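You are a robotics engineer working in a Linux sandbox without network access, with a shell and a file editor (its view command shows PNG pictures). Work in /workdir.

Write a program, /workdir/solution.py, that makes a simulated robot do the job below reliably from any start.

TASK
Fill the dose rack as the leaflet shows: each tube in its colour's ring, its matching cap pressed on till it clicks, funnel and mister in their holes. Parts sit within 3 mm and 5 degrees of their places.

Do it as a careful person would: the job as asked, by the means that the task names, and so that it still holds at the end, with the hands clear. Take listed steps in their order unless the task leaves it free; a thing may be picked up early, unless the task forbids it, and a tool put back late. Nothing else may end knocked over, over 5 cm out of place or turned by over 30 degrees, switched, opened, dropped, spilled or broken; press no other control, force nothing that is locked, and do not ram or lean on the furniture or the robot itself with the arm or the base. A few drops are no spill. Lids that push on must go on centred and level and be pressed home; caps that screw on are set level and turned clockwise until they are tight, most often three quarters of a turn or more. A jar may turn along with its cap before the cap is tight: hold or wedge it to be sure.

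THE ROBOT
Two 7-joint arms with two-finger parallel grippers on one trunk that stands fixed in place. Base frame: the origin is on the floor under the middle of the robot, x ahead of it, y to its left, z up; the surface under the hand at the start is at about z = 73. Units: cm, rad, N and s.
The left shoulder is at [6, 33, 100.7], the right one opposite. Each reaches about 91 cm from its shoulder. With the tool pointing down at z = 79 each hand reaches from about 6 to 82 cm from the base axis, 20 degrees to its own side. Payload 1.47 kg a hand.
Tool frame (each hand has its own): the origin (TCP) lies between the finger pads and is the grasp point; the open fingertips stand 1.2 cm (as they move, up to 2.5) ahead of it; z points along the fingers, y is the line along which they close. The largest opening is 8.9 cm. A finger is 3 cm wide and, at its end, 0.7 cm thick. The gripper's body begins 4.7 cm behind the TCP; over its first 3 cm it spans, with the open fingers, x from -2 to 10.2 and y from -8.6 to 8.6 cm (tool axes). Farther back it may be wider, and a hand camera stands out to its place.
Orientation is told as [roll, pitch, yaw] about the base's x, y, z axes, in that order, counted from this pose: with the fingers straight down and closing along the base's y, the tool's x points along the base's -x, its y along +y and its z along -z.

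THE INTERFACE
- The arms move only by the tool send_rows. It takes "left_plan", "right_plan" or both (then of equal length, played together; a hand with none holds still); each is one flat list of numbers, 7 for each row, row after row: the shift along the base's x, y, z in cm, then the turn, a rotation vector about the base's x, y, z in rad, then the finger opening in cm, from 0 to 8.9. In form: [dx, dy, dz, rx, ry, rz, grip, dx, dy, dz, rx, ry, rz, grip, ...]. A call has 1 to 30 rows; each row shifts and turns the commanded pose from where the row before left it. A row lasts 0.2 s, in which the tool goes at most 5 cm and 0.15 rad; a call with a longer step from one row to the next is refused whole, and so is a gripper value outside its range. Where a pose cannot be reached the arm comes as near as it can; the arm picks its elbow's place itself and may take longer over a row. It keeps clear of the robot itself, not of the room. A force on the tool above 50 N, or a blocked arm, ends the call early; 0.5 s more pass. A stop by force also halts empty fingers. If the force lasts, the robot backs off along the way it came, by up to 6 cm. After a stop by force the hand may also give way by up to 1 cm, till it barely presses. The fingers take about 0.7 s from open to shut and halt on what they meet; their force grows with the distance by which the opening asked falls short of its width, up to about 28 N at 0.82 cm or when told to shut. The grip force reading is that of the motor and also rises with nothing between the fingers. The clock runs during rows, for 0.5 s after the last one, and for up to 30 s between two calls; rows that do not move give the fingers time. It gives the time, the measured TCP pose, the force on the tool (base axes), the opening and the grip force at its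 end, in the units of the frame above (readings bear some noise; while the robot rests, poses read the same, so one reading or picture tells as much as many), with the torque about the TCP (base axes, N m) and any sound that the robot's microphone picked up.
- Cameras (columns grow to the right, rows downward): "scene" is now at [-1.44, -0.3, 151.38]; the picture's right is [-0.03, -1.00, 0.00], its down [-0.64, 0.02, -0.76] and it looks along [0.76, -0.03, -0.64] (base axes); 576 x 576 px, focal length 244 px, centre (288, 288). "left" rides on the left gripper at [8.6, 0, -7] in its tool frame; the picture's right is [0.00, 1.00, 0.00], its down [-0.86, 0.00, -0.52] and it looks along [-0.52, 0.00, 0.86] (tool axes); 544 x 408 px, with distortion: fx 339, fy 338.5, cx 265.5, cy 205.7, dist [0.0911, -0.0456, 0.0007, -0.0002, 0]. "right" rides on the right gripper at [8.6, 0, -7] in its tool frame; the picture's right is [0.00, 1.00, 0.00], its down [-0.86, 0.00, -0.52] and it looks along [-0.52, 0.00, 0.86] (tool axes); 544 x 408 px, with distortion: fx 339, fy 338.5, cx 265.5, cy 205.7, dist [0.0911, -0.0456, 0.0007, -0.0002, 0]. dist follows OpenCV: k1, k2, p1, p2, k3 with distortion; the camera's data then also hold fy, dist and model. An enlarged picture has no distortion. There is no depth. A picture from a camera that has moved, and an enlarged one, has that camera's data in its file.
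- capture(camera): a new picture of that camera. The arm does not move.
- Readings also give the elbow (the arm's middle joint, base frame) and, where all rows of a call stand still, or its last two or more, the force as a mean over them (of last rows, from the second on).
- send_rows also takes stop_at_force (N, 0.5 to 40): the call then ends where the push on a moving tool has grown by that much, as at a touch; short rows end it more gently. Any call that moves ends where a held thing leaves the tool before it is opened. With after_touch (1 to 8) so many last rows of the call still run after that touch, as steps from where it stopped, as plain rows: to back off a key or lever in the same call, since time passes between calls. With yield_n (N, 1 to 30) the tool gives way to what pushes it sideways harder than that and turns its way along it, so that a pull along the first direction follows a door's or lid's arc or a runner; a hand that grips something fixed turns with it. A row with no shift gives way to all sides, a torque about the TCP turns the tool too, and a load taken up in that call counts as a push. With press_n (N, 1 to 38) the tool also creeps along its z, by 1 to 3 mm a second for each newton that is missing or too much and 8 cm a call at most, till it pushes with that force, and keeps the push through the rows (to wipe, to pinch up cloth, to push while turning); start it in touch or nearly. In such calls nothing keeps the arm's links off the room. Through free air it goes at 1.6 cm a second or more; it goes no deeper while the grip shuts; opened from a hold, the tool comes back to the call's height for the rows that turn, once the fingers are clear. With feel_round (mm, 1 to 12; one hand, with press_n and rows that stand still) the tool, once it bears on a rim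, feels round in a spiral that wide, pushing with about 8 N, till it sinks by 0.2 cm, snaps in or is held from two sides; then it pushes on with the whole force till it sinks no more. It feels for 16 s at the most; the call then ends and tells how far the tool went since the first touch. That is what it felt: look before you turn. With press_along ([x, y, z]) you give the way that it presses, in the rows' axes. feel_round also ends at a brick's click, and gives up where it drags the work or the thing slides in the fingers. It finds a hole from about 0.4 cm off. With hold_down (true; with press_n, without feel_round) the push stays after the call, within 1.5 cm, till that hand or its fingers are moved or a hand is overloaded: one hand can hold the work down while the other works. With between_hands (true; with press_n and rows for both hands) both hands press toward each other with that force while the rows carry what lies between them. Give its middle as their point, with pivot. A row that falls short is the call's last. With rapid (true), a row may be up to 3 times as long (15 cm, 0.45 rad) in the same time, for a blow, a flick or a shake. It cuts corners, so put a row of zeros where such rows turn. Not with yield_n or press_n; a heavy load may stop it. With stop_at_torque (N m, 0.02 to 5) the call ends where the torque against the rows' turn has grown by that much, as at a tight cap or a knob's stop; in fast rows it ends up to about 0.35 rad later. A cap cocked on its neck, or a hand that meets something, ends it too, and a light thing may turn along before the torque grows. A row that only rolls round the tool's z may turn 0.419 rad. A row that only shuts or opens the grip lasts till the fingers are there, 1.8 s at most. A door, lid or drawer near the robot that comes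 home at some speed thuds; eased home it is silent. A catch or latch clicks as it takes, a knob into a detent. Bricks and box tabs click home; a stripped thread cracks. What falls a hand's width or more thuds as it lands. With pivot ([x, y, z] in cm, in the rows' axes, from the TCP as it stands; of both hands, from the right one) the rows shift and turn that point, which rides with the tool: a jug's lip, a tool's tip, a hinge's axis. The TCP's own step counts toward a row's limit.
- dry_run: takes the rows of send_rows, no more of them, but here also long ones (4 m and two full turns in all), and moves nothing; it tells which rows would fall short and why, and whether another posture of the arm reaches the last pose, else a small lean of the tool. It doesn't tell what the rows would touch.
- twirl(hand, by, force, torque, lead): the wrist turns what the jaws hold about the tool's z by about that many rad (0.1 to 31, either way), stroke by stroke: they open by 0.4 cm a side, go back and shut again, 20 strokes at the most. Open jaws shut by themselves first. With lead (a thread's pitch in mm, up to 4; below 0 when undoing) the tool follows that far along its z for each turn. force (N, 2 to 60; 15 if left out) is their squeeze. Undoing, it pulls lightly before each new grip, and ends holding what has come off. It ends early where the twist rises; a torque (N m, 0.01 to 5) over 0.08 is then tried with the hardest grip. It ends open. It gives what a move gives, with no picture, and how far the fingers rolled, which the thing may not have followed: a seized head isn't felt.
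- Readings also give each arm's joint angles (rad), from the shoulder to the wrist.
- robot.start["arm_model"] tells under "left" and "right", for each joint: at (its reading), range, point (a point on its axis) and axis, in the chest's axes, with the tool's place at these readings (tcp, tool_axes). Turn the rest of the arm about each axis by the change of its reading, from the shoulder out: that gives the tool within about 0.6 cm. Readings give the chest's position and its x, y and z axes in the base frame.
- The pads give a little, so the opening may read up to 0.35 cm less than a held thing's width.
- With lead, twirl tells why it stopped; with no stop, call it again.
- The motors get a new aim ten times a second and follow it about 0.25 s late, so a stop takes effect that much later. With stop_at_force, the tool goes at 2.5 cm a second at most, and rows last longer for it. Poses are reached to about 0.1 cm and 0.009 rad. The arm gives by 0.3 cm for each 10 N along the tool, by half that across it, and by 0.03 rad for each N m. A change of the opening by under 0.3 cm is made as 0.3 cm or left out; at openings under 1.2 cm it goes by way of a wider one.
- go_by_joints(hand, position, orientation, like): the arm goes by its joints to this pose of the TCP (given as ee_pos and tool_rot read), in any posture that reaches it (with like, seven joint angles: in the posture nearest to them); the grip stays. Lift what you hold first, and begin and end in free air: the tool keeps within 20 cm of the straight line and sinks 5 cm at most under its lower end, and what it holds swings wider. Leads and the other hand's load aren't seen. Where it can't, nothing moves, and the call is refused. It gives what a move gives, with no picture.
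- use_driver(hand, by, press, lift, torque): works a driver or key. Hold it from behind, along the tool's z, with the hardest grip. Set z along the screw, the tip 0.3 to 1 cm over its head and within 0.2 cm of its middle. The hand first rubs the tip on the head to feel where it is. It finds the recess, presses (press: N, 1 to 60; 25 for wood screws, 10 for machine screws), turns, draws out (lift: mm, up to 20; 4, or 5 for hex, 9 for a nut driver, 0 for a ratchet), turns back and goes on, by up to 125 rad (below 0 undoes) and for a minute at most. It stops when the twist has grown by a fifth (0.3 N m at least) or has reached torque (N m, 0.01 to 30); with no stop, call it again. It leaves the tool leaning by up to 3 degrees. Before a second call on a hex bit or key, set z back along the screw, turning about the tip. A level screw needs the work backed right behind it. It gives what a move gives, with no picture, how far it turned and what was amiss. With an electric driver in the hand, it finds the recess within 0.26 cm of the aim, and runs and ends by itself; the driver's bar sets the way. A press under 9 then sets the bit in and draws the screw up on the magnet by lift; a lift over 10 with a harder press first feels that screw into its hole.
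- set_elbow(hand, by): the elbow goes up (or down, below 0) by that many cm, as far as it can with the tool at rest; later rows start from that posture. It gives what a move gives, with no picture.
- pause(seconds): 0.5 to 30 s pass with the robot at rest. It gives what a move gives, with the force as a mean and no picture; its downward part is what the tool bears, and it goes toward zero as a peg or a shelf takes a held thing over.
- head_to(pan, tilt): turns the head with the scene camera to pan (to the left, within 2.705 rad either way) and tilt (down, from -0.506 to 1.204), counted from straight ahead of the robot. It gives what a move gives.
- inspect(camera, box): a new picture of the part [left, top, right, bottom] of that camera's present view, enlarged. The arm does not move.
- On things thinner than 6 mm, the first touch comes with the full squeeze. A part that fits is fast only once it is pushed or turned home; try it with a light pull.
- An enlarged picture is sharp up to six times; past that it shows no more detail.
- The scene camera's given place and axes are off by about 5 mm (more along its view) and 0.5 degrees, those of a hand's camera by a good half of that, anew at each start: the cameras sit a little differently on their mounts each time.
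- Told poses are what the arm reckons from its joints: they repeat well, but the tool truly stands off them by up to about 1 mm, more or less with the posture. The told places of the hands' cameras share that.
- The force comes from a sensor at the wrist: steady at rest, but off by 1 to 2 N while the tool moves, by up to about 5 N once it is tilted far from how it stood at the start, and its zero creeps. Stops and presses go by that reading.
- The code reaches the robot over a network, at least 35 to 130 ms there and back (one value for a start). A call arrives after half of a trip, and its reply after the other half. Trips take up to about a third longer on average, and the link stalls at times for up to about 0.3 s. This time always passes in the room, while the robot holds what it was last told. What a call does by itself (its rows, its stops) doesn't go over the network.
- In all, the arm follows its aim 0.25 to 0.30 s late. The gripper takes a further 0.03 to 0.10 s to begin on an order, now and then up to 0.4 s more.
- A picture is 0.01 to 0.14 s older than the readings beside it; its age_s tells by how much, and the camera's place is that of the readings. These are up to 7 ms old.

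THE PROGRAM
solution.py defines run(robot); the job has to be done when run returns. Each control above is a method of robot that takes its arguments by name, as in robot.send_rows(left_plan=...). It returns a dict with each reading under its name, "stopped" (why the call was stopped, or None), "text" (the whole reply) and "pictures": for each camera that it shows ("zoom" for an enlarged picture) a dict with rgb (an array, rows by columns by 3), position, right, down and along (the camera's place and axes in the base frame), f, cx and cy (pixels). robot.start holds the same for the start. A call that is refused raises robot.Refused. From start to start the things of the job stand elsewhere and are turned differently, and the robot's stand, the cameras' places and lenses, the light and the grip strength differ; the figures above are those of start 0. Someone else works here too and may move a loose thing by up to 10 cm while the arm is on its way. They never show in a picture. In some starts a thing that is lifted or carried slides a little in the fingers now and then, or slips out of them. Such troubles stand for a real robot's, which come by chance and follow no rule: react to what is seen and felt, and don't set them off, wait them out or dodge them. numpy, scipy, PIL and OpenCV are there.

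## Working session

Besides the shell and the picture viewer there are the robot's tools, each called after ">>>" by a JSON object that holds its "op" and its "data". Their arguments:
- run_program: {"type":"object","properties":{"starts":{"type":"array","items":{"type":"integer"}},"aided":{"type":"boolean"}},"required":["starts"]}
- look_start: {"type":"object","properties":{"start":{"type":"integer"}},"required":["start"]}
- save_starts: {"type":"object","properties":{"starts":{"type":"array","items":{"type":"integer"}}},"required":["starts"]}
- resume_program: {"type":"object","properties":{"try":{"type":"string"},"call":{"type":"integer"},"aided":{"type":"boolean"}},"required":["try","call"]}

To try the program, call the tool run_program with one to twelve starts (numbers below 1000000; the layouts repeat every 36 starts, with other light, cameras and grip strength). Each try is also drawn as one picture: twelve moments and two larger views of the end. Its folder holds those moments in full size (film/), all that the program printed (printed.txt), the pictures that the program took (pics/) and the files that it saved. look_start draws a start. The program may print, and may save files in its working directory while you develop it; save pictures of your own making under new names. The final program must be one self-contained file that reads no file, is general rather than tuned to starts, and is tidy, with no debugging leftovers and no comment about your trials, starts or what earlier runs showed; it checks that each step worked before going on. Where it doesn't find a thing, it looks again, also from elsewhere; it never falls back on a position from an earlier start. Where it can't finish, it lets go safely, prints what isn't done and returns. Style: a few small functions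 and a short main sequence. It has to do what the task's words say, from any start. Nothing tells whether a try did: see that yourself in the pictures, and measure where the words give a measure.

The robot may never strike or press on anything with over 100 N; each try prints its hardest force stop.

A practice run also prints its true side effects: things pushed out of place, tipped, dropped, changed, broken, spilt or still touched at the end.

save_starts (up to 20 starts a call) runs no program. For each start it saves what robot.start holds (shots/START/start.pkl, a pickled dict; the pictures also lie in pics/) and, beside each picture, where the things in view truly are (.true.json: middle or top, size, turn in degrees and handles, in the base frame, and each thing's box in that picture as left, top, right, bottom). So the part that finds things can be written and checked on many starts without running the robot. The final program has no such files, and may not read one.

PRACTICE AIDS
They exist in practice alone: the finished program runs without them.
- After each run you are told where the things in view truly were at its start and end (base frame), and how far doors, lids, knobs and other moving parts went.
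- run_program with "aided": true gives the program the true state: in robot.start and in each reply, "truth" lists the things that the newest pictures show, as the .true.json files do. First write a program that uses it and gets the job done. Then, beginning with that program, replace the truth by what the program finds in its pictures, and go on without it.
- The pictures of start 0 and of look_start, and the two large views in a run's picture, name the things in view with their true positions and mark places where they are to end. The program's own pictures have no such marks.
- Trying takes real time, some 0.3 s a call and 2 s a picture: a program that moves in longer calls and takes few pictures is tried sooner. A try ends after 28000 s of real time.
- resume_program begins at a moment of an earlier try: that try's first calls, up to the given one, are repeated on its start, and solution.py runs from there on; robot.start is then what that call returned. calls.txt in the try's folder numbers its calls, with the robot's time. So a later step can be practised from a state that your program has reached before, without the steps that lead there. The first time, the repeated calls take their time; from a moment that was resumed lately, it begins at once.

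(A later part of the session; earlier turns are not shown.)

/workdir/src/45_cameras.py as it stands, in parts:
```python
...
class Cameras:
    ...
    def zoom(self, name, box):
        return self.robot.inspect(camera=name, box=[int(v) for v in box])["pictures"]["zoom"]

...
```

```bash
cd /workdir && cat src/60_plan.py dev/t_plan.py dev/vis.py dev/data.py
```

```text
# ---------------------------------------------------------------- planning

class Space:
    """Height maps of the bench, widened by ever larger margins."""
    CELL, CORNER, MARGINS = .25, np.array([-10, -100]), (.25, .6, 1.2)

    def __init__(self, bench, *without):
        x, y = np.meshgrid(np.arange(520), np.arange(800), indexing="ij", sparse=True)
        x, y = x * self.CELL + self.CORNER[0], y * self.CELL + self.CORNER[1]
        places = np.stack(np.broadcast_arrays(x, y, TABLE), -1)
        ground = TABLE + MAT_THICKNESS * (margin_within(MAT, bench.mat, places) > -.3)
        things = np.where((x > 100) | (y < -84), 130, np.where(abs(y) > 70, TABLE + 6, 0)).astype(np.float32)
        points = np.vstack([*bench.clouds(*without), apply(bench.mat, MAT_STUDS)])
        np.maximum.at(things, self.cells(points), points[:, 2])
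        self.maps = []
        for margin in self.MARGINS:
            disc = cv2.getStructuringElement(cv2.MORPH_ELLIPSE, (int(margin / self.CELL) * 2 + 3,) * 2)
            self.maps.append(np.maximum(cv2.dilate(things, disc) + .7 * margin, ground + .15 + .1 * margin))

    def cells(self, points):
        cells = np.clip(((points[..., :2] - self.CORNER) / self.CELL + .5).astype(int), 0, [519, 799])
        return cells[..., 0], cells[..., 1]

    def room(self, arm, poses, points):
        """How many of the margins the tool's points and the wrist keep at each pose."""
        wrist, forearm = (v[:, None] for v in arm.posture(poses)[:2])
        belly = np.vstack([circle(3.5, -4.5, 6), circle(5.5, -1, 6)])
        points = np.hstack([apply(poses, points), *(wrist - back * forearm + belly for back in (0, 7, 14))])
        cells = self.cells(points)
        return sum((points[..., 2] > heights[cells]).all(1) for heights in self.maps)


def grips_of(part):
    """Tool poses in a part's frame that hold it well between the pads, and what speaks against each."""
    radius, low, high = part.band
    tip = fingertip(2 * radius)
    pitches = np.radians([0, *np.outer([10, 20, 30, 40, 50, 90, 130, 140, 150], [1, -1]).ravel(), 180])
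    pitch, height, bite = grid(pitches, steps(low, high, .8), [-.5, .2, 1]).T
    rotation = turn(np.outer(pitch, [0, 1, 0])) @ FINGERS_DOWN
    grips = frame(np.outer(height, UP) + rotation[..., 2] * (bite - tip)[:, None], rotation)
    inverse = np.linalg.inv(grips)
    x, _, z = np.moveaxis(apply(inverse, np.outer(np.arange(low + .05, high, .1), UP)), -1, 0)
    contact = .1 * np.sum((abs(x) < 1.4) & (z < tip - .1) & (z > tip - 4), 1)
    good = (contact > min(1.5, .85 * (high - low))) & (apply(inverse, part.shape.hull)[..., 2].min(1) > -3.5)
    cost = 1.5 * (1 - np.minimum(contact / min(high - low, 2.4), 1))
    return grips[good], cost[good]


def way_out(tool):
    """The steepest direction in which a part slips out between the open fingers."""
    return unit(UP - tool[2, 1] * tool[:3, 1])


def aimed(pose, grip, like):
    """The tool's pose for a grip on a part at a pose, spun about the part's axis to be most like another."""
    tools = pose @ spins(720) @ grip
    return tools[np.argmax(np.sum(tools[:, :3, :3] * like[:3, :3], (1, 2)))]


def holds(space, arm, part, pose, grips, play):
    """For each grip on a part at a pose: the least cost of any spin, and the tool's pose for it."""
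    tools = pose @ spins(48) @ grips[:, None]
    costs = arm.strain(tools) + arm.strain(shifted(tools, 8 * UP)) / 2 + 8 * tools[..., 2, 1] ** 2
    costs[costs > costs.min(1, keepdims=True) + 9] = np.inf
    within = np.isfinite(costs)
    points = gripper_points(2 * part.band[0] + play, fingertip(2 * part.band[0]))
    if within.any():
        rooms = np.concatenate([space.room(arm, some, points) for some in chunks(tools[within])])
        costs[within] += np.array([np.inf, 2.5, .7, 0])[rooms]
    best = np.arange(len(grips)), np.argmin(costs, 1)
    return costs[best], tools[best]


def spare_spot(bench, part):
    """The roomiest flat place in front of both arms."""
    spots = grid(np.arange(32, 60, 1.5), np.arange(-30, 31, 1.5), [TABLE])
    others = np.vstack([cloud[::5] for cloud in bench.clouds(part)])
    room = cKDTree(others[:, :2]).query(spots[:, :2])[0]
    flat = abs(margin_within(MAT, bench.mat, spots)) > 5.5
    worth = np.minimum(room, 15) - .12 * abs(spots[:, 1]) - .15 * abs(spots[:, 0] - 41) - 99 * ~flat
    spot = spots[np.argmax(worth)]
    return np.array([*spot[:2], bench.level(spot)])


@dataclass
class Trip:
    cost: float
    arm: Arm
    part: Part
    grip: np.ndarray        # the tool in the part's frame
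    take: np.ndarray        # the tool when it grips
    leave: np.ndarray       # the tool when it lets go
    stop: np.ndarray        # the part then; None if that is its place in the rack


class Planner:
    """Finds the trips that bring one part to its place: straight, or by way of a spare spot."""

    def __init__(self, bench, arms, part, without=()):
        self.bench, self.arms, self.part = bench, arms, part
        self.space = Space(bench, part, *without)
        self.grips, self.grip_costs = grips_of(part)

    def leave(self, arm, stop, grips):
        if stop is not None:
            return holds(self.space, arm, self.part, stop, grips, GRASP_PLAY)
        costs, tools = holds(self.space, arm, self.part, self.bench.rack @ self.part.slot, grips, RELEASE_PLAY)
        camera = apply(grips, [HAND_CAMERA])[:, 0]
        blind = np.maximum(1 - np.hypot(camera[:, 0], camera[:, 1]) / 6.5, 0)
        askew = angle_between(grips[:, :3, 2], -UP) ** 2 * (12 if self.part.name.endswith("cap") else 1)
        return costs + 14 * blind + askew, tools

    def spare_stops(self, tilts):
        spot = spare_spot(self.bench, self.part)
        return [shifted(rest, spot) for tilt in tilts for rest in self.part.rests(tilt, 12)]

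    def stops(self):
        """The rack and the spare poses, each with the cost of the trips still needed from there."""
        stops = [None, *self.spare_stops(self.part.tilts)]
        costs = np.array([np.concatenate([self.leave(arm, stop, self.grips)[0] + self.grip_costs / 2
                                          for arm in self.arms]) for stop in stops])
        legs = np.min(costs[:, None] + costs, -1) + 2.5
        remaining = np.r_[0, np.full(len(stops) - 1, np.inf)]
        for _ in range(3):
            remaining = np.minimum(remaining, np.min(legs + remaining, 1))
        return [(stop, rest) for stop, rest in zip(stops, remaining) if rest < np.inf]

    def trips(self, stops, holder=None, grip=None):
        """The first trips, cheapest first; with a holder, for the grip that it has on the part."""
        trips = []
        for arm in [holder] if holder else self.arms:
            if holder:
                grips, costs, takes = grip[None], np.zeros(1), arm.pose[None]
            else:
                costs, takes = holds(self.space, arm, self.part, self.part.pose, self.grips, GRASP_PLAY)
                for failed in self.part.failures:
                    costs += 2 * (np.sum(takes[:, :3, :3] * failed[:3, :3], (1, 2)) > 2.9)
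                good = np.isfinite(costs)
                grips, costs, takes = self.grips[good], (costs + self.grip_costs)[good], takes[good]
            for stop, rest in stops if len(grips) else ():
                more, leaves = self.leave(arm, stop, grips)
                trips += [Trip(cost, arm, self.part, *poses, stop)
                          for cost, *poses in zip(costs + more + rest, grips, takes, leaves) if cost < np.inf]
        return sorted(trips, key=lambda trip: trip.cost)

    def best(self, holder=None, grip=None):
        trips = self.trips([(None, 0)], holder, grip)
        if not trips or trips[0].cost > 5:
            trips = self.trips(self.stops(), holder, grip)
        return first_workable(trips, holder)


def first_workable(trips, holder=None):
    """The first trip whose poses the robot itself finds within reach."""
    refused = []
    for trip in trips:
        ends = np.array([trip.take, trip.leave])
        if len(refused) < 12 and not any(arm is trip.arm and np.allclose(ends[:, :3, :3], other[:, :3, :3], atol=.1)
                                         for arm, other in refused):
            way = [shifted(trip.take, 8 * UP), trip.take] if not holder else []
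            if trip.arm.can_follow([*way, shifted(trip.leave, 8 * UP), trip.leave]):
                return trip
            refused.append((trip.arm, ends))
    return None


def clearing_trip(bench, arms, part):
    """A trip that takes a loose thing out of the way to a part."""
    loose = sorted((other for other in bench.known() if other is not part and not other.placed),
                   key=lambda other: np.linalg.norm(other.centre - part.centre))
    for group in [[other] for other in loose[:5]] + [loose[:count] for count in range(2, 7)]:
        if Planner(bench, arms, part, group).best():
            for other in group:
                planner = Planner(bench, arms, other)
                trip = first_workable(planner.trips([(stop, 0) for stop in planner.spare_stops(other.tilts[:2])]))
                if trip:
                    return trip
    return None


def next_trip(bench, arms, pending):
    """The listed order holds unless a later part of the same step is much easier to get."""
    trips = []
    for part in pending:
        trips += filter(None, [Planner(bench, arms, part).best()])
        if trips and trips[-1].cost < 9:
            break
    if trips:
        return min(trips, key=lambda trip: trip.cost)
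    return next(filter(None, (clearing_trip(bench, arms, part) for part in pending)), None)


exec(open('/workdir/dev/vis.py').read())
import pickle
# offline planning on the true layouts (headings of lying things are taken as pointing away from the mat)
Arm.can_follow=lambda self,g: True
def bench_of(s):
    T=truth(s); b=Bench(); st=pickle.load(open(f'/workdir/shots/{s}/start.pkl','rb'))
    v=View('scene',st['pictures']['scene'],np.eye(4),1.); g=np.median(v.sample(v.project(grid(np.arange(32,42),np.arange(-35,35),[73]))[0]),0)
    v=View('scene',st['pictures']['scene'],np.eye(4),g)
    r=T['rack']; b.rack=frame(np.array(r['centre'])+[0,0,1.8],turn(UP*np.radians(r['yaw']+90)))
    b.find_mat_and_leaflet(v); m=b.mat[:3,3]; b.mat=frame([round((m[0]-1)/5)*5+1,round((m[1]-2.5)/5)*5+2.5,74]); b.leaflet=b.mat@frame([27.3,7,12.3],turn([0,-1.05,0]))
    for n,t in T.items():
        if n=='rack': continue
        p=b.parts[n]; c=np.array(t['centre'])
        if t['tilt']>40:
            h=np.radians(t['yaw']+90); d=np.array([np.cos(h),np.sin(h),0])
            e=abs(c-b.mat[:3,3])[:2]-MAT.half; k=np.argmax(e)
            if d[k]*(c-b.mat[:3,3])[k]<0: h+=np.pi
            P=frame(rotation=turn(UP*h)@turn([0,np.radians(t['tilt']),0]))
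        else: P=frame(rotation=turn([0,-np.radians(t['tilt']),0]))
        p.pose=shifted(P,c-apply(P,p.shape.middle))
        if 'cap' not in n: p.pose[2,3]+=t['foot_top_z'][0]-p.cloud[:,2].min()
    return b,[Arm(None,st,x) for x in('left','right')]
for s in [int(a) for a in sys.argv[1:]] or range(36):
    b,arms=bench_of(s); out=f'{s}:'; t0=time.time()
    for step in STEPS:
        for k in range(14):
            pend=[b.parts[n] for n in step if not b.parts[n].placed and b.parts[n].pose is not None]
            if not pend: break
            t=next_trip(b,arms,pend)
            if t is None: out+=f' FAIL{[p.name for p in pend]}'; break
            beta=np.degrees(np.arctan2(-t.grip[0,2],-t.grip[2,2]))
            if t.cost>3 or t.stop is not None or t.part not in pend: out+=f" | {t.part.name} {t.arm.side[0]} c{t.cost:.1f} b{beta:.0f}"+('' if t.stop is None else f"->spot{t.stop[:2,3].round()}t{np.degrees(np.arccos(t.stop[2,2])):.0f}")+('' if t.part in pend else ' CLEAR')
            t.part.placed=t.stop is None; t.part.pose=b.rack@t.part.slot if t.stop is None else t.stop
    print(f'{time.time()-t0:.0f}s',out,flush=True)
import glob,json,sys,time
from PIL import Image
sys.path.insert(0,'/workdir/dev')
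from data import truth,surveys
for f in sorted(glob.glob('/workdir/src/*.py')): exec(compile(open(f).read(),f,'exec'))
def loadpic(f):
    p=json.load(open(f[:-4]+'.json')); im=np.array(Image.open(f).convert('RGB'))
    if 'dist' in p:
        K=np.array([[p['f'],0,p['cx']-.5],[0,p['fy'],p['cy']-.5],[0,0,1]]); K2=K.copy(); K2[1,1]=p['f']
        im=cv2.undistort(im,K,np.array(p['dist'],float),None,K2)
    p['rgb']=im; return p
def canvas(view,k=1): return cv2.resize(np.clip(view.rgb*120,0,255).astype(np.uint8),None,fx=k,fy=k,interpolation=cv2.INTER_CUBIC)
def draw(im,view,shape,pose,k=1,text=None,col=(0,255,255)):
    m=match_edges(view,shape,pose[None],.1); px=view.project(m.points[0])[0]
    for p,s,sh,q,o,sl in zip(px,m.seen[0],m.shown[0],m.quality[0],m.offsets[0],m.slack[0]):
        if sh and abs(p).max()<5000: cv2.circle(im,tuple(((p+.5)*k*16-8).astype(int)),int(10*max(1,k/1.5)),(col if q>.3 and abs(o)<sl else (255,0,255)) if s else (0,0,255),-1,cv2.LINE_AA,4)
    if text:
        p=view.project(apply(pose,shape.middle))[0]*k
        cv2.putText(im,text,(int(p[0])-20,int(p[1])+45),0,.4,(255,255,255),1,cv2.LINE_AA)
def survey_view(s,S={}):
    if not S: S.update(surveys())
    p=S[s]; v=View("scene",p,np.eye(4),1.)
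    g=np.median(v.sample(v.project(grid(np.arange(32,42),np.arange(-35,35),[73]))[0]),0)
    v=View("scene",p,np.eye(4),g); T=truth(s); b=Bench()
    R,sc=b.find_board(v,RACK,'walnut',77.5,np.arange(72)*np.pi/36,[2,2,1,.03,.03,.2])
    r=T['rack']; d=np.array(r['centre'])+1.75*R[:3,2]-R[:3,3]
    v=View("scene",p,frame(v.pose[:3,:3].T@d),g); b.rack=shifted(R,d); b.find_mat_and_leaflet(v)
    return v,b,T
def crop(view,shape,pose,half=5.5,size=280,text='',marks=True):
    p,d=view.project(apply(pose,shape.middle)); h=half*view.f/d; k=size/(2*h)
    import copy
    v=copy.copy(view); A=np.array([[k,0,(size-1)/2-k*p[0]],[0,k,(size-1)/2-k*p[1]]])
    im=cv2.warpAffine(np.clip(view.rgb*130,0,255).astype(np.uint8),A,(size,size),flags=cv2.INTER_CUBIC)
    if marks:
        m=match_edges(view,shape,pose[None],.1); px=view.project(m.points[0])[0]@A[:,:2].T+A[:,2]
        for p,s,sh,q,o,sl in zip(px,m.seen[0],m.shown[0],m.quality[0],m.offsets[0],m.slack[0]):
            if sh and abs(p).max()<5000: cv2.circle(im,tuple((p*16).astype(int)),12,((0,255,255) if q>.4 and abs(o)<sl else (255,0,255)) if s else (0,0,255),-1,cv2.LINE_AA,4)
    cv2.putText(im,text,(3,12),0,.42,(255,255,0),1,cv2.LINE_AA); return im
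def sheet(ims,cols,f='/workdir/mine/m.png'):
    ims=ims+[ims[0]*0]*(-len(ims)%cols); Image.fromarray(np.vstack([np.hstack(ims[i:i+cols]) for i in range(0,len(ims),cols)])).save(f)
import pickle,glob,json,numpy as np
def truth(s):
    T={}
    for c in ['scene','left','right']:
        for t in json.load(open(f'/workdir/shots/{s%36}/pics/000_{c}.true.json'))['things']:
            n=t['name'].replace(' dose','').replace('tube cap','cap').replace('bean ','').replace('walnut ','')
            T[n]=t
    return T
def surveys():
    out={}
    for f in sorted(glob.glob('/workdir/runs/00[78]_start*/survey.pkl')):
        s=int(f.split('start')[1].split('/')[0]); L,st=pickle.load(open(f,'rb'))
        if '/007' in f:
            if s in(40,41,42,43): continue
            p=dict(L[0]); p['rgb']=np.hstack([L[0]['rgb'][:,:494],L[1]['rgb'][:,:494],L[2]['rgb']])
        else:
            p=dict(L[0]); p['rgb']=np.hstack([l['rgb'] for l in L])
        out[s]=p
    return out
```

View /workdir/start0/pics/000_scene.png

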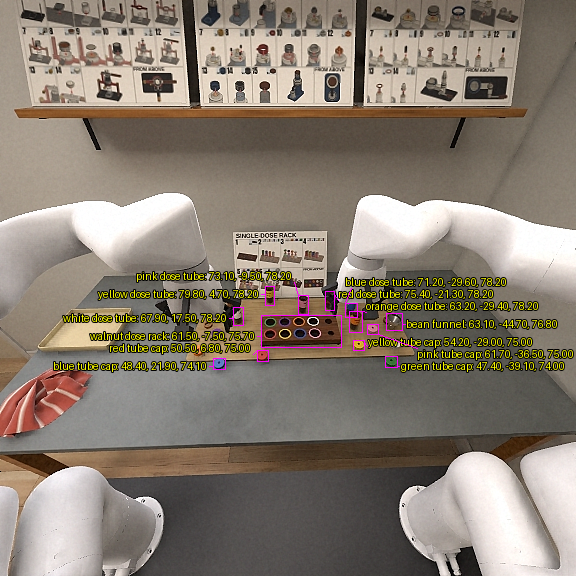

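```bash
cd /workdir && ls runs runs/006_start0 runs/006_start0/pics runs/004_start0/pics | head -120; cat runs/006_start0/printed.txt | cut -c1-400 | head -60; cat dev/lib0.py
```

```text
runs:
003_start0
004_start0
005_start0
006_start0
007_start36
007_start37
007_start38
007_start39
007_start40
007_start41
007_start42
007_start43
007_start44
007_start45
007_start46
007_start47
008_start41
008_start43
008_start48
008_start49
008_start52
008_start53
008_start54
008_start55
008_start56
008_start57
008_start63
008_start64

runs/004_start0/pics:
000_left.json
000_left.png
000_right.json
000_right.png
000_scene.json
000_scene.png
003_right.json
003_right.png
004_zoom.json
004_zoom.png
005_zoom.json
005_zoom.png
006_zoom.json
006_zoom.png
009_zoom.json
009_zoom.png
010_zoom.json
010_zoom.png
011_zoom.json
011_zoom.png
013_right.json
013_right.png
014_zoom.json
014_zoom.png
017_right.json
017_right.png
018_zoom.json
018_zoom.png
019_zoom.json
019_zoom.png
021_left.json
021_left.png
022_zoom.json
022_zoom.png

runs/006_start0:
calls.txt
film
film.png
pics
printed.txt
solution.py

runs/006_start0/pics:
000_left.json
000_left.png
000_right.json
000_right.png
000_scene.json
000_scene.png
011_right.json
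011_right.png
020_right.json
020_right.png
021_zoom.json
021_zoom.png
023_right.json
023_right.png
027_right.json
027_right.png
031_right.json
031_right.png
039_right.json
039_right.png
040_zoom.json
040_zoom.png
042_right.json
042_right.png
055_right.json
055_right.png
060_right.json
060_right.png
 right 3.0 [63.26, -29.39, 91.97] [0.0, -0.001, -1.571] F [0.1, 0.0, -0.1] o 5.48 0.1
zero right 3.9 [63.19, -29.42, 92.02] [0.002, -0.001, -1.569] F [-0.3, 0.0, 0.0] o 5.48 0.0
zero right 4.7 [63.19, -29.42, 92.02] [0.002, -0.001, -1.569] F [-0.3, -0.3, 0.0] o 5.48 0.1
zero right 5.6 [63.19, -29.42, 92.02] [0.002, -0.001, -1.569] F [-0.2, -0.2, -0.2] o 5.48 0.1
+.03 right 6.4 [63.19, -29.42, 92.02] [0.002, -0.001, -1.569] F [-0.4, -0.1, -0.2] o 5.48 0.0
+.03 right 7.3 [63.19, -29.42, 92.02] [0.002, -0.001, -1.569] F [-0.2, 0.0, 0.1] o 5.48 0.2
+.03 right 8.1 [63.29, -29.42, 92.01] [0.002, -0.001, -1.569] F [-0.4, -0.3, -0.1] o 5.48 0.1
+.03 right 9.0 [63.28, -29.44, 92.01] [0.002, -0.001, -1.569] F [-0.3, -0.4, -0.1] o 5.48 0.0
 right 11.2 [63.11, -29.34, 82.36] [-0.002, -0.001, -1.571] F [0.0, -0.1, 0.0] o 5.48 0.1
    None []
grip right 12.2 [63.14, -29.4, 82.46] [-0.002, 0.004, -1.571] F [-0.1, 0.0, 1.9] o 3.59 28.1
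 right 13.6 [63.16, -29.36, 92.94] [0.0, -0.001, -1.571] F [-0.8, 0.2, -0.9] o 3.59 27.6
 right 17.3 [64.57, -7.3, 87.53] [0.0, 0.0, -1.569] F [-0.1, -0.1, -0.6] o 3.59 27.9
   TRUE [([64.6, -7.3, 83.3], 1, [79.0, 87.5])]
stopped stopped in row 12 (right hand): the force on the tool changed by as much as was asked; the commanded pose now lies on the row's line, as far along as the tool got
    stopped in row 12 (right hand): the force on the tool changed by as much as was asked; the commanded pose now lies on the row's line, as far along as the tool got ["stopped in row 12 (right hand): the force on the tool changed by as much as was asked; the commanded pose now lies on the row's line, as far along as the tool got"]
in right 20.4 [64.52, -7.22, 83.78] [0.0, 0.0, -1.569] F [-0.2, 0.1, 0.6] o 3.59 28.3
   TRUE [([64.5, -7.2, 79.5], 1, [75.3, 83.8])]
    None []
   TRUE [([64.6, -7.2, 79.5], 0, [75.3, 83.7])]
 right 28.2 [54.29, -28.91, 76.9] [-0.002, -0.003, -0.302] F [-0.2, 0.2, 0.0] o 5.52 0.1
    None []
grip right 29.2 [54.26, -28.9, 76.89] [-0.002, -0.003, -0.3] F [0.2, 0.0, 0.2] o 3.89 27.7
 right 34.6 [64.47, -7.19, 88.0] [-0.005, -0.002, -0.295] F [0.1, 0.0, -0.1] o 3.89 28.0
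   TRUE [([64.4, -7.2, 86.1], 0, [85.1, 87.1])]
stopped stopped in row 10 (right hand): the force on the tool changed by as much as was asked; the commanded pose now lies on the row's line, as far along as the tool got
    stopped in row 10 (right hand): the force on the tool changed by as much as was asked; the commanded pose now lies on the row's line, as far along as the tool got ["stopped in row 10 (right hand): the force on the tool changed by as much as was asked; the commanded pose now lies on the row's line, as far along as the tool got"]
touch right 37.4 [64.51, -7.18, 86.04] [-0.005, -0.004, -0.295] F [0.5, -0.3, 1.5] o 3.89 27.4
   TRUE [([64.5, -7.2, 84.1], 0, [83.1, 85.2])]
   TRUE [([64.6, -7.2, 79.5], 1, [75.3, 83.7])]
    None []
step right 38.4 [64.56, -7.2, 86.02] [-0.005, -0.004, -0.295] F [0.7, -0.3, 3.3] o 3.89 28.1
   TRUE [([64.5, -7.2, 84.1], 0, [83.1, 85.1])]
    None []
step right 39.2 [64.55, -7.19, 86.01] [-0.003, -0.005, -0.295] F [0.4, -0.6, 4.5] o 3.89 27.8
   TRUE [([64.5, -7.2, 84.1], 0, [83.1, 85.1])]
    None []
step right 40.0 [64.56, -7.19, 86.02] [-0.003, -0.005, -0.295] F [0.1, -0.3, 5.6] o 3.89 27.5
   TRUE [([64.5, -7.2, 84.1], 0, [83.1, 85.1])]
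    None []
step right 40.9 [64.61, -7.17, 86.02] [-0.001, -0.005, -0.295] F [-0.3, -0.8, 8.2] o 3.89 27.7
   TRUE [([64.6, -7.1, 84.1], 0, [83.1, 85.1])]
    None []
step right 41.8 [64.6, -7.15, 86.01] [-0.002, -0.007, -0.295] F [-0.1, -0.7, 9.5] o 3.89 27.9
   TRUE [([64.6, -7.1, 84.1], 0, [83.1, 85.1])]
    None []
step right 42.6 [64.67, -7.18, 85.99] [0.0, -0.009, -0.295] F [-0.8, -0.7, 11.8] o 3.89 28.1
   TRUE [([64.6, -7.1, 84.1], 0, [83.1, 85.1])]
    None ['heard: snap']
step right 43.4 [64.67, -7.2, 85.9] [-0.003, -0.007, -0.295] F [-1.6, -2.0, 12.9] o 3.89 27.8
   TRUE [([64.6, -7.2, 84.0], 0, [83.0, 85.0])]
    None []
step right 44.3 [64.67, -7.19, 85.9] [-0.003, -0.007, -0.295] F [-3.0, -2.3, 15.2] o 3.89 27.4
   TRUE [([64.6, -7.1, 84.0], 0, [83.0, 85.0])]
    None []
step right 45.1 [64.68, -7.19, 85.9] [-0.003, -0.007, -0.295] F [-3.7, -2.6, 16.5] o 3.89 27.4
   TRUE [([64.6, -7.1, 84.0], 0, [83.0, 85.0])]
    None []
step right 46.0 [64.7, -7.18, 85.9] [-0.003, -0.009, -0.295] F [-5.2, -3.2, 19.3] o 3.89 27.4
   TRUE [([64.7, -7.1, 84.0], 0, [83.0, 85.0])]
import numpy as np, time, cv2, pickle
from scipy.spatial.transform import Rotation as Rot
R0=np.diag([-1.,1,-1])
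def rpy(r=0,p=0,y=0): return Rot.from_euler('xyz',[r,p,y]).as_matrix()@R0
class Bot:
    def __init__(s,robot):
        s.r=robot; s.st=dict(robot.start); s.g={h:s.st[h+'_opening'] for h in('left','right')}; s.n=0
    def upd(s,r):
        s.st.update(r); return r
    def pose(s,h): return np.array(s.st[h+'_ee_pos']),rpy(*s.st[h+'_tool_rot'])
    def move(s,h,p=None,R=None,g=None,v=4.,w=.14,**kw):
        p0,Ra=s.pose(h)
        p=p0 if p is None else np.array(p,float); R=Ra if R is None else R
        if g is not None: s.g[h]=g
        d=p-p0; rv=Rot.from_matrix(R@Ra.T).as_rotvec()
        n=int(max(1,np.ceil(np.linalg.norm(d)/v),np.ceil(np.linalg.norm(rv)/w)))
        row=[*(d/n),*(rv/n),min(8.9,s.g[h])]
        while n>0:
            k=min(n,30); n-=k
            r=s.upd(s.r.send_rows(**{h+'_plan':[float(x) for x in row]*k},**kw))
            if r['stopped']: print('stopped',r['stopped']); break
        return r
    def grip(s,h,g):
        s.g[h]=g
        return s.upd(s.r.send_rows(**{h+'_plan':[0,0,0,0,0,0,g]}))
    def show(s,h,tag=''):
        print(tag,h,s.st['time'],s.st[h+'_ee_pos'],s.st[h+'_tool_rot'],'F',s.st[h+'_ft_force'],'T',s.st[h+'_torque'],'o',s.st[h+'_opening'],s.st[h+'_grasp_force'],'q',s.st[h+'_joint angles'])
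    def zoom_at(s,cam,P,half):
        c=s.cam(cam); d=np.array(P)-c[0]; z=d@c[3]
        f,cx,cy=(244.5,288,288) if cam=='scene' else (339,265.5,205.7)
        u=cx+f*d@c[1]/z; v=cy+f*d@c[2]/z; w=f*half/z; k=1 if cam=='scene' else .75
        return s.r.inspect(camera=cam,box=[int(u-w),int(v-w*k),int(u+w),int(v+w*k)])
    def cam(s,h):
        if h=='scene':
            p=s.r.start['pictures']['scene']; return p['position'],p['right'],p['down'],p['along']
        p,R=s.pose(h)
        return p+R@[8.6,0,-7],R@[0,1,0],R@[-.8553,0,-.5182],R@[-.5182,0,.8553]
def look_R(pitch,yaw): return Rot.from_euler('yz',[pitch,yaw]).as_matrix()@R0
def look_pose(P,dist,R):
    al=R@[-.5182,0,.8553]
    return np.array(P)-dist*al-R@[8.6,0,-7]
```

```bash
cd /workdir && python dev/mont.py mine/m.png 3 544 runs/006_start0/pics/011_right.png runs/006_start0/pics/020_right.png runs/006_start0/pics/023_right.png runs/006_start0/pics/031_right.png runs/006_start0/pics/039_right.png runs/006_start0/pics/042_right.png; cat dev/mont.py; python -c "
from PIL import Image
import json
for f in ['021_zoom','040_zoom']:
    print(Image.open('/workdir/runs/006_start0/pics/'+f+'.png').size, json.load(open('/workdir/runs/006_start0/pics/'+f+'.json')))
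import glob
for f in sorted(glob.glob('/workdir/runs/004_start0/pics/*zoom.png')): print(f,Image.open(f).size, json.load(open(f[:-4]+'.json')))
"
```

```text
import sys,glob
from PIL import Image,ImageDraw
out=sys.argv[1]; cols=int(sys.argv[2]); w=int(sys.argv[3]); fs=sys.argv[4:]
ims=[Image.open(f).convert('RGB') for f in fs]
h=int(max(i.height*w/i.width for i in ims))
M=Image.new('RGB',(cols*w,h*((len(ims)+cols-1)//cols)))
for k,(f,i) in enumerate(zip(fs,ims)):
    i=i.resize((w,int(i.height*w/i.width)),Image.LANCZOS); ImageDraw.Draw(i).text((3,3),f.split('/')[-1],fill=(255,255,0))
    M.paste(i,((k%cols)*w,(k//cols)*h))
M.save(out)
(544, 410) {'position': [64.5, 1.37, 94.55], 'right': [1.0, 0.0015, 0.0012], 'down': [0.0007, -0.8565, 0.5162], 'along': [0.0018, -0.5162, -0.8565], 'f': 694.7, 'cx': 275.8, 'cy': 171.0, 'age_s': 0.041}
(544, 410) {'position': [56.19, -4.66, 95.04], 'right': [0.2905, 0.9568, -0.0049], 'down': [0.8185, -0.2459, 0.5193], 'along': [0.4957, -0.1549, -0.8546], 'f': 894.1, 'cx': 273.2, 'cy': 58.5, 'age_s': 0.045}
/workdir/runs/004_start0/pics/004_zoom.png (544, 410) {'position': [23.64, -39.16, 84.78], 'right': [-0.0012, 1.0, -0.0016], 'down': [0.4108, 0.0018, 0.9117], 'along': [0.9117, 0.0003, -0.4108], 'f': 1777.1, 'cx': 274.4, 'cy': 213.7, 'age_s': 0.022}
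/workdir/runs/004_start0/pics/005_zoom.png (544, 410) {'position': [23.64, -39.16, 84.78], 'right': [-0.0011, 1.0, -0.0018], 'down': [0.4111, 0.002, 0.9116], 'along': [0.9116, 0.0002, -0.4111], 'f': 1789.4, 'cx': 530.9, 'cy': -194.4, 'age_s': 0.022}
/workdir/runs/004_start0/pics/006_zoom.png (544, 410) {'position': [23.64, -39.17, 84.78], 'right': [-0.001, 1.0, -0.002], 'down': [0.4114, 0.0021, 0.9115], 'along': [0.9115, 0.0, -0.4114], 'f': 1524.2, 'cx': -100.0, 'cy': -189.3, 'age_s': 0.032}
/workdir/runs/004_start0/pics/009_zoom.png (544, 410) {'position': [21.71, -39.12, 83.86], 'right': [0.0006, 1.0, -0.0023], 'down': [0.3668, 0.0019, 0.9303], 'along': [0.9303, -0.0014, -0.3668], 'f': 1865.6, 'cx': 271.9, 'cy': 192.2, 'age_s': 0.034}
/workdir/runs/004_start0/pics/010_zoom.png (544, 410) {'position': [21.71, -39.12, 83.87], 'right': [0.0003, 1.0, -0.0021], 'down': [0.3666, 0.0019, 0.9304], 'along': [0.9304, -0.0011, -0.3666], 'f': 1858.2, 'cx': 524.8, 'cy': -177.8, 'age_s': 0.021}
/workdir/runs/004_start0/pics/011_zoom.png (544, 410) {'position': [21.72, -39.13, 83.87], 'right': [0.0005, 1.0, -0.0022], 'down': [0.3667, 0.0019, 0.9304], 'along': [0.9304, -0.0013, -0.3667], 'f': 1599.8, 'cx': -104.9, 'cy': -181.3, 'age_s': 0.044}
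/workdir/runs/004_start0/pics/014_zoom.png (544, 410) {'position': [26.87, -14.91, 89.25], 'right': [0.0046, 1.0, 0.0036], 'down': [0.2728, -0.0047, 0.962], 'along': [0.962, -0.0035, -0.2728], 'f': 1111.7, 'cx': 339.7, 'cy': 358.2, 'age_s': 0.036}
/workdir/runs/004_start0/pics/018_zoom.png (544, 410) {'position': [45.78, -9.6, 102.62], 'right': [0.0004, 1.0, 0.0048], 'down': [0.8621, -0.0028, 0.5067], 'along': [0.5067, 0.004, -0.8621], 'f': 899.8, 'cx': 436.4, 'cy': 181.8, 'age_s': 0.033}
/workdir/runs/004_start0/pics/019_zoom.png (544, 410) {'position': [45.78, -9.59, 102.59], 'right': [0.0003, 1.0, 0.0049], 'down': [0.8622, -0.0027, 0.5066], 'along': [0.5067, 0.0041, -0.8622], 'f': 899.0, 'cx': -8.4, 'cy': 181.7, 'age_s': 0.033}
/workdir/runs/004_start0/pics/022_zoom.png (544, 410) {'position': [53.52, 28.28, 88.61], 'right': [-0.0013, 1.0, 0.0006], 'down': [0.4162, 0.0, 0.9093], 'along': [0.9093, 0.0014, -0.4162], 'f': 1188.2, 'cx': 544.1, 'cy': 205.4, 'age_s': 0.022}
```

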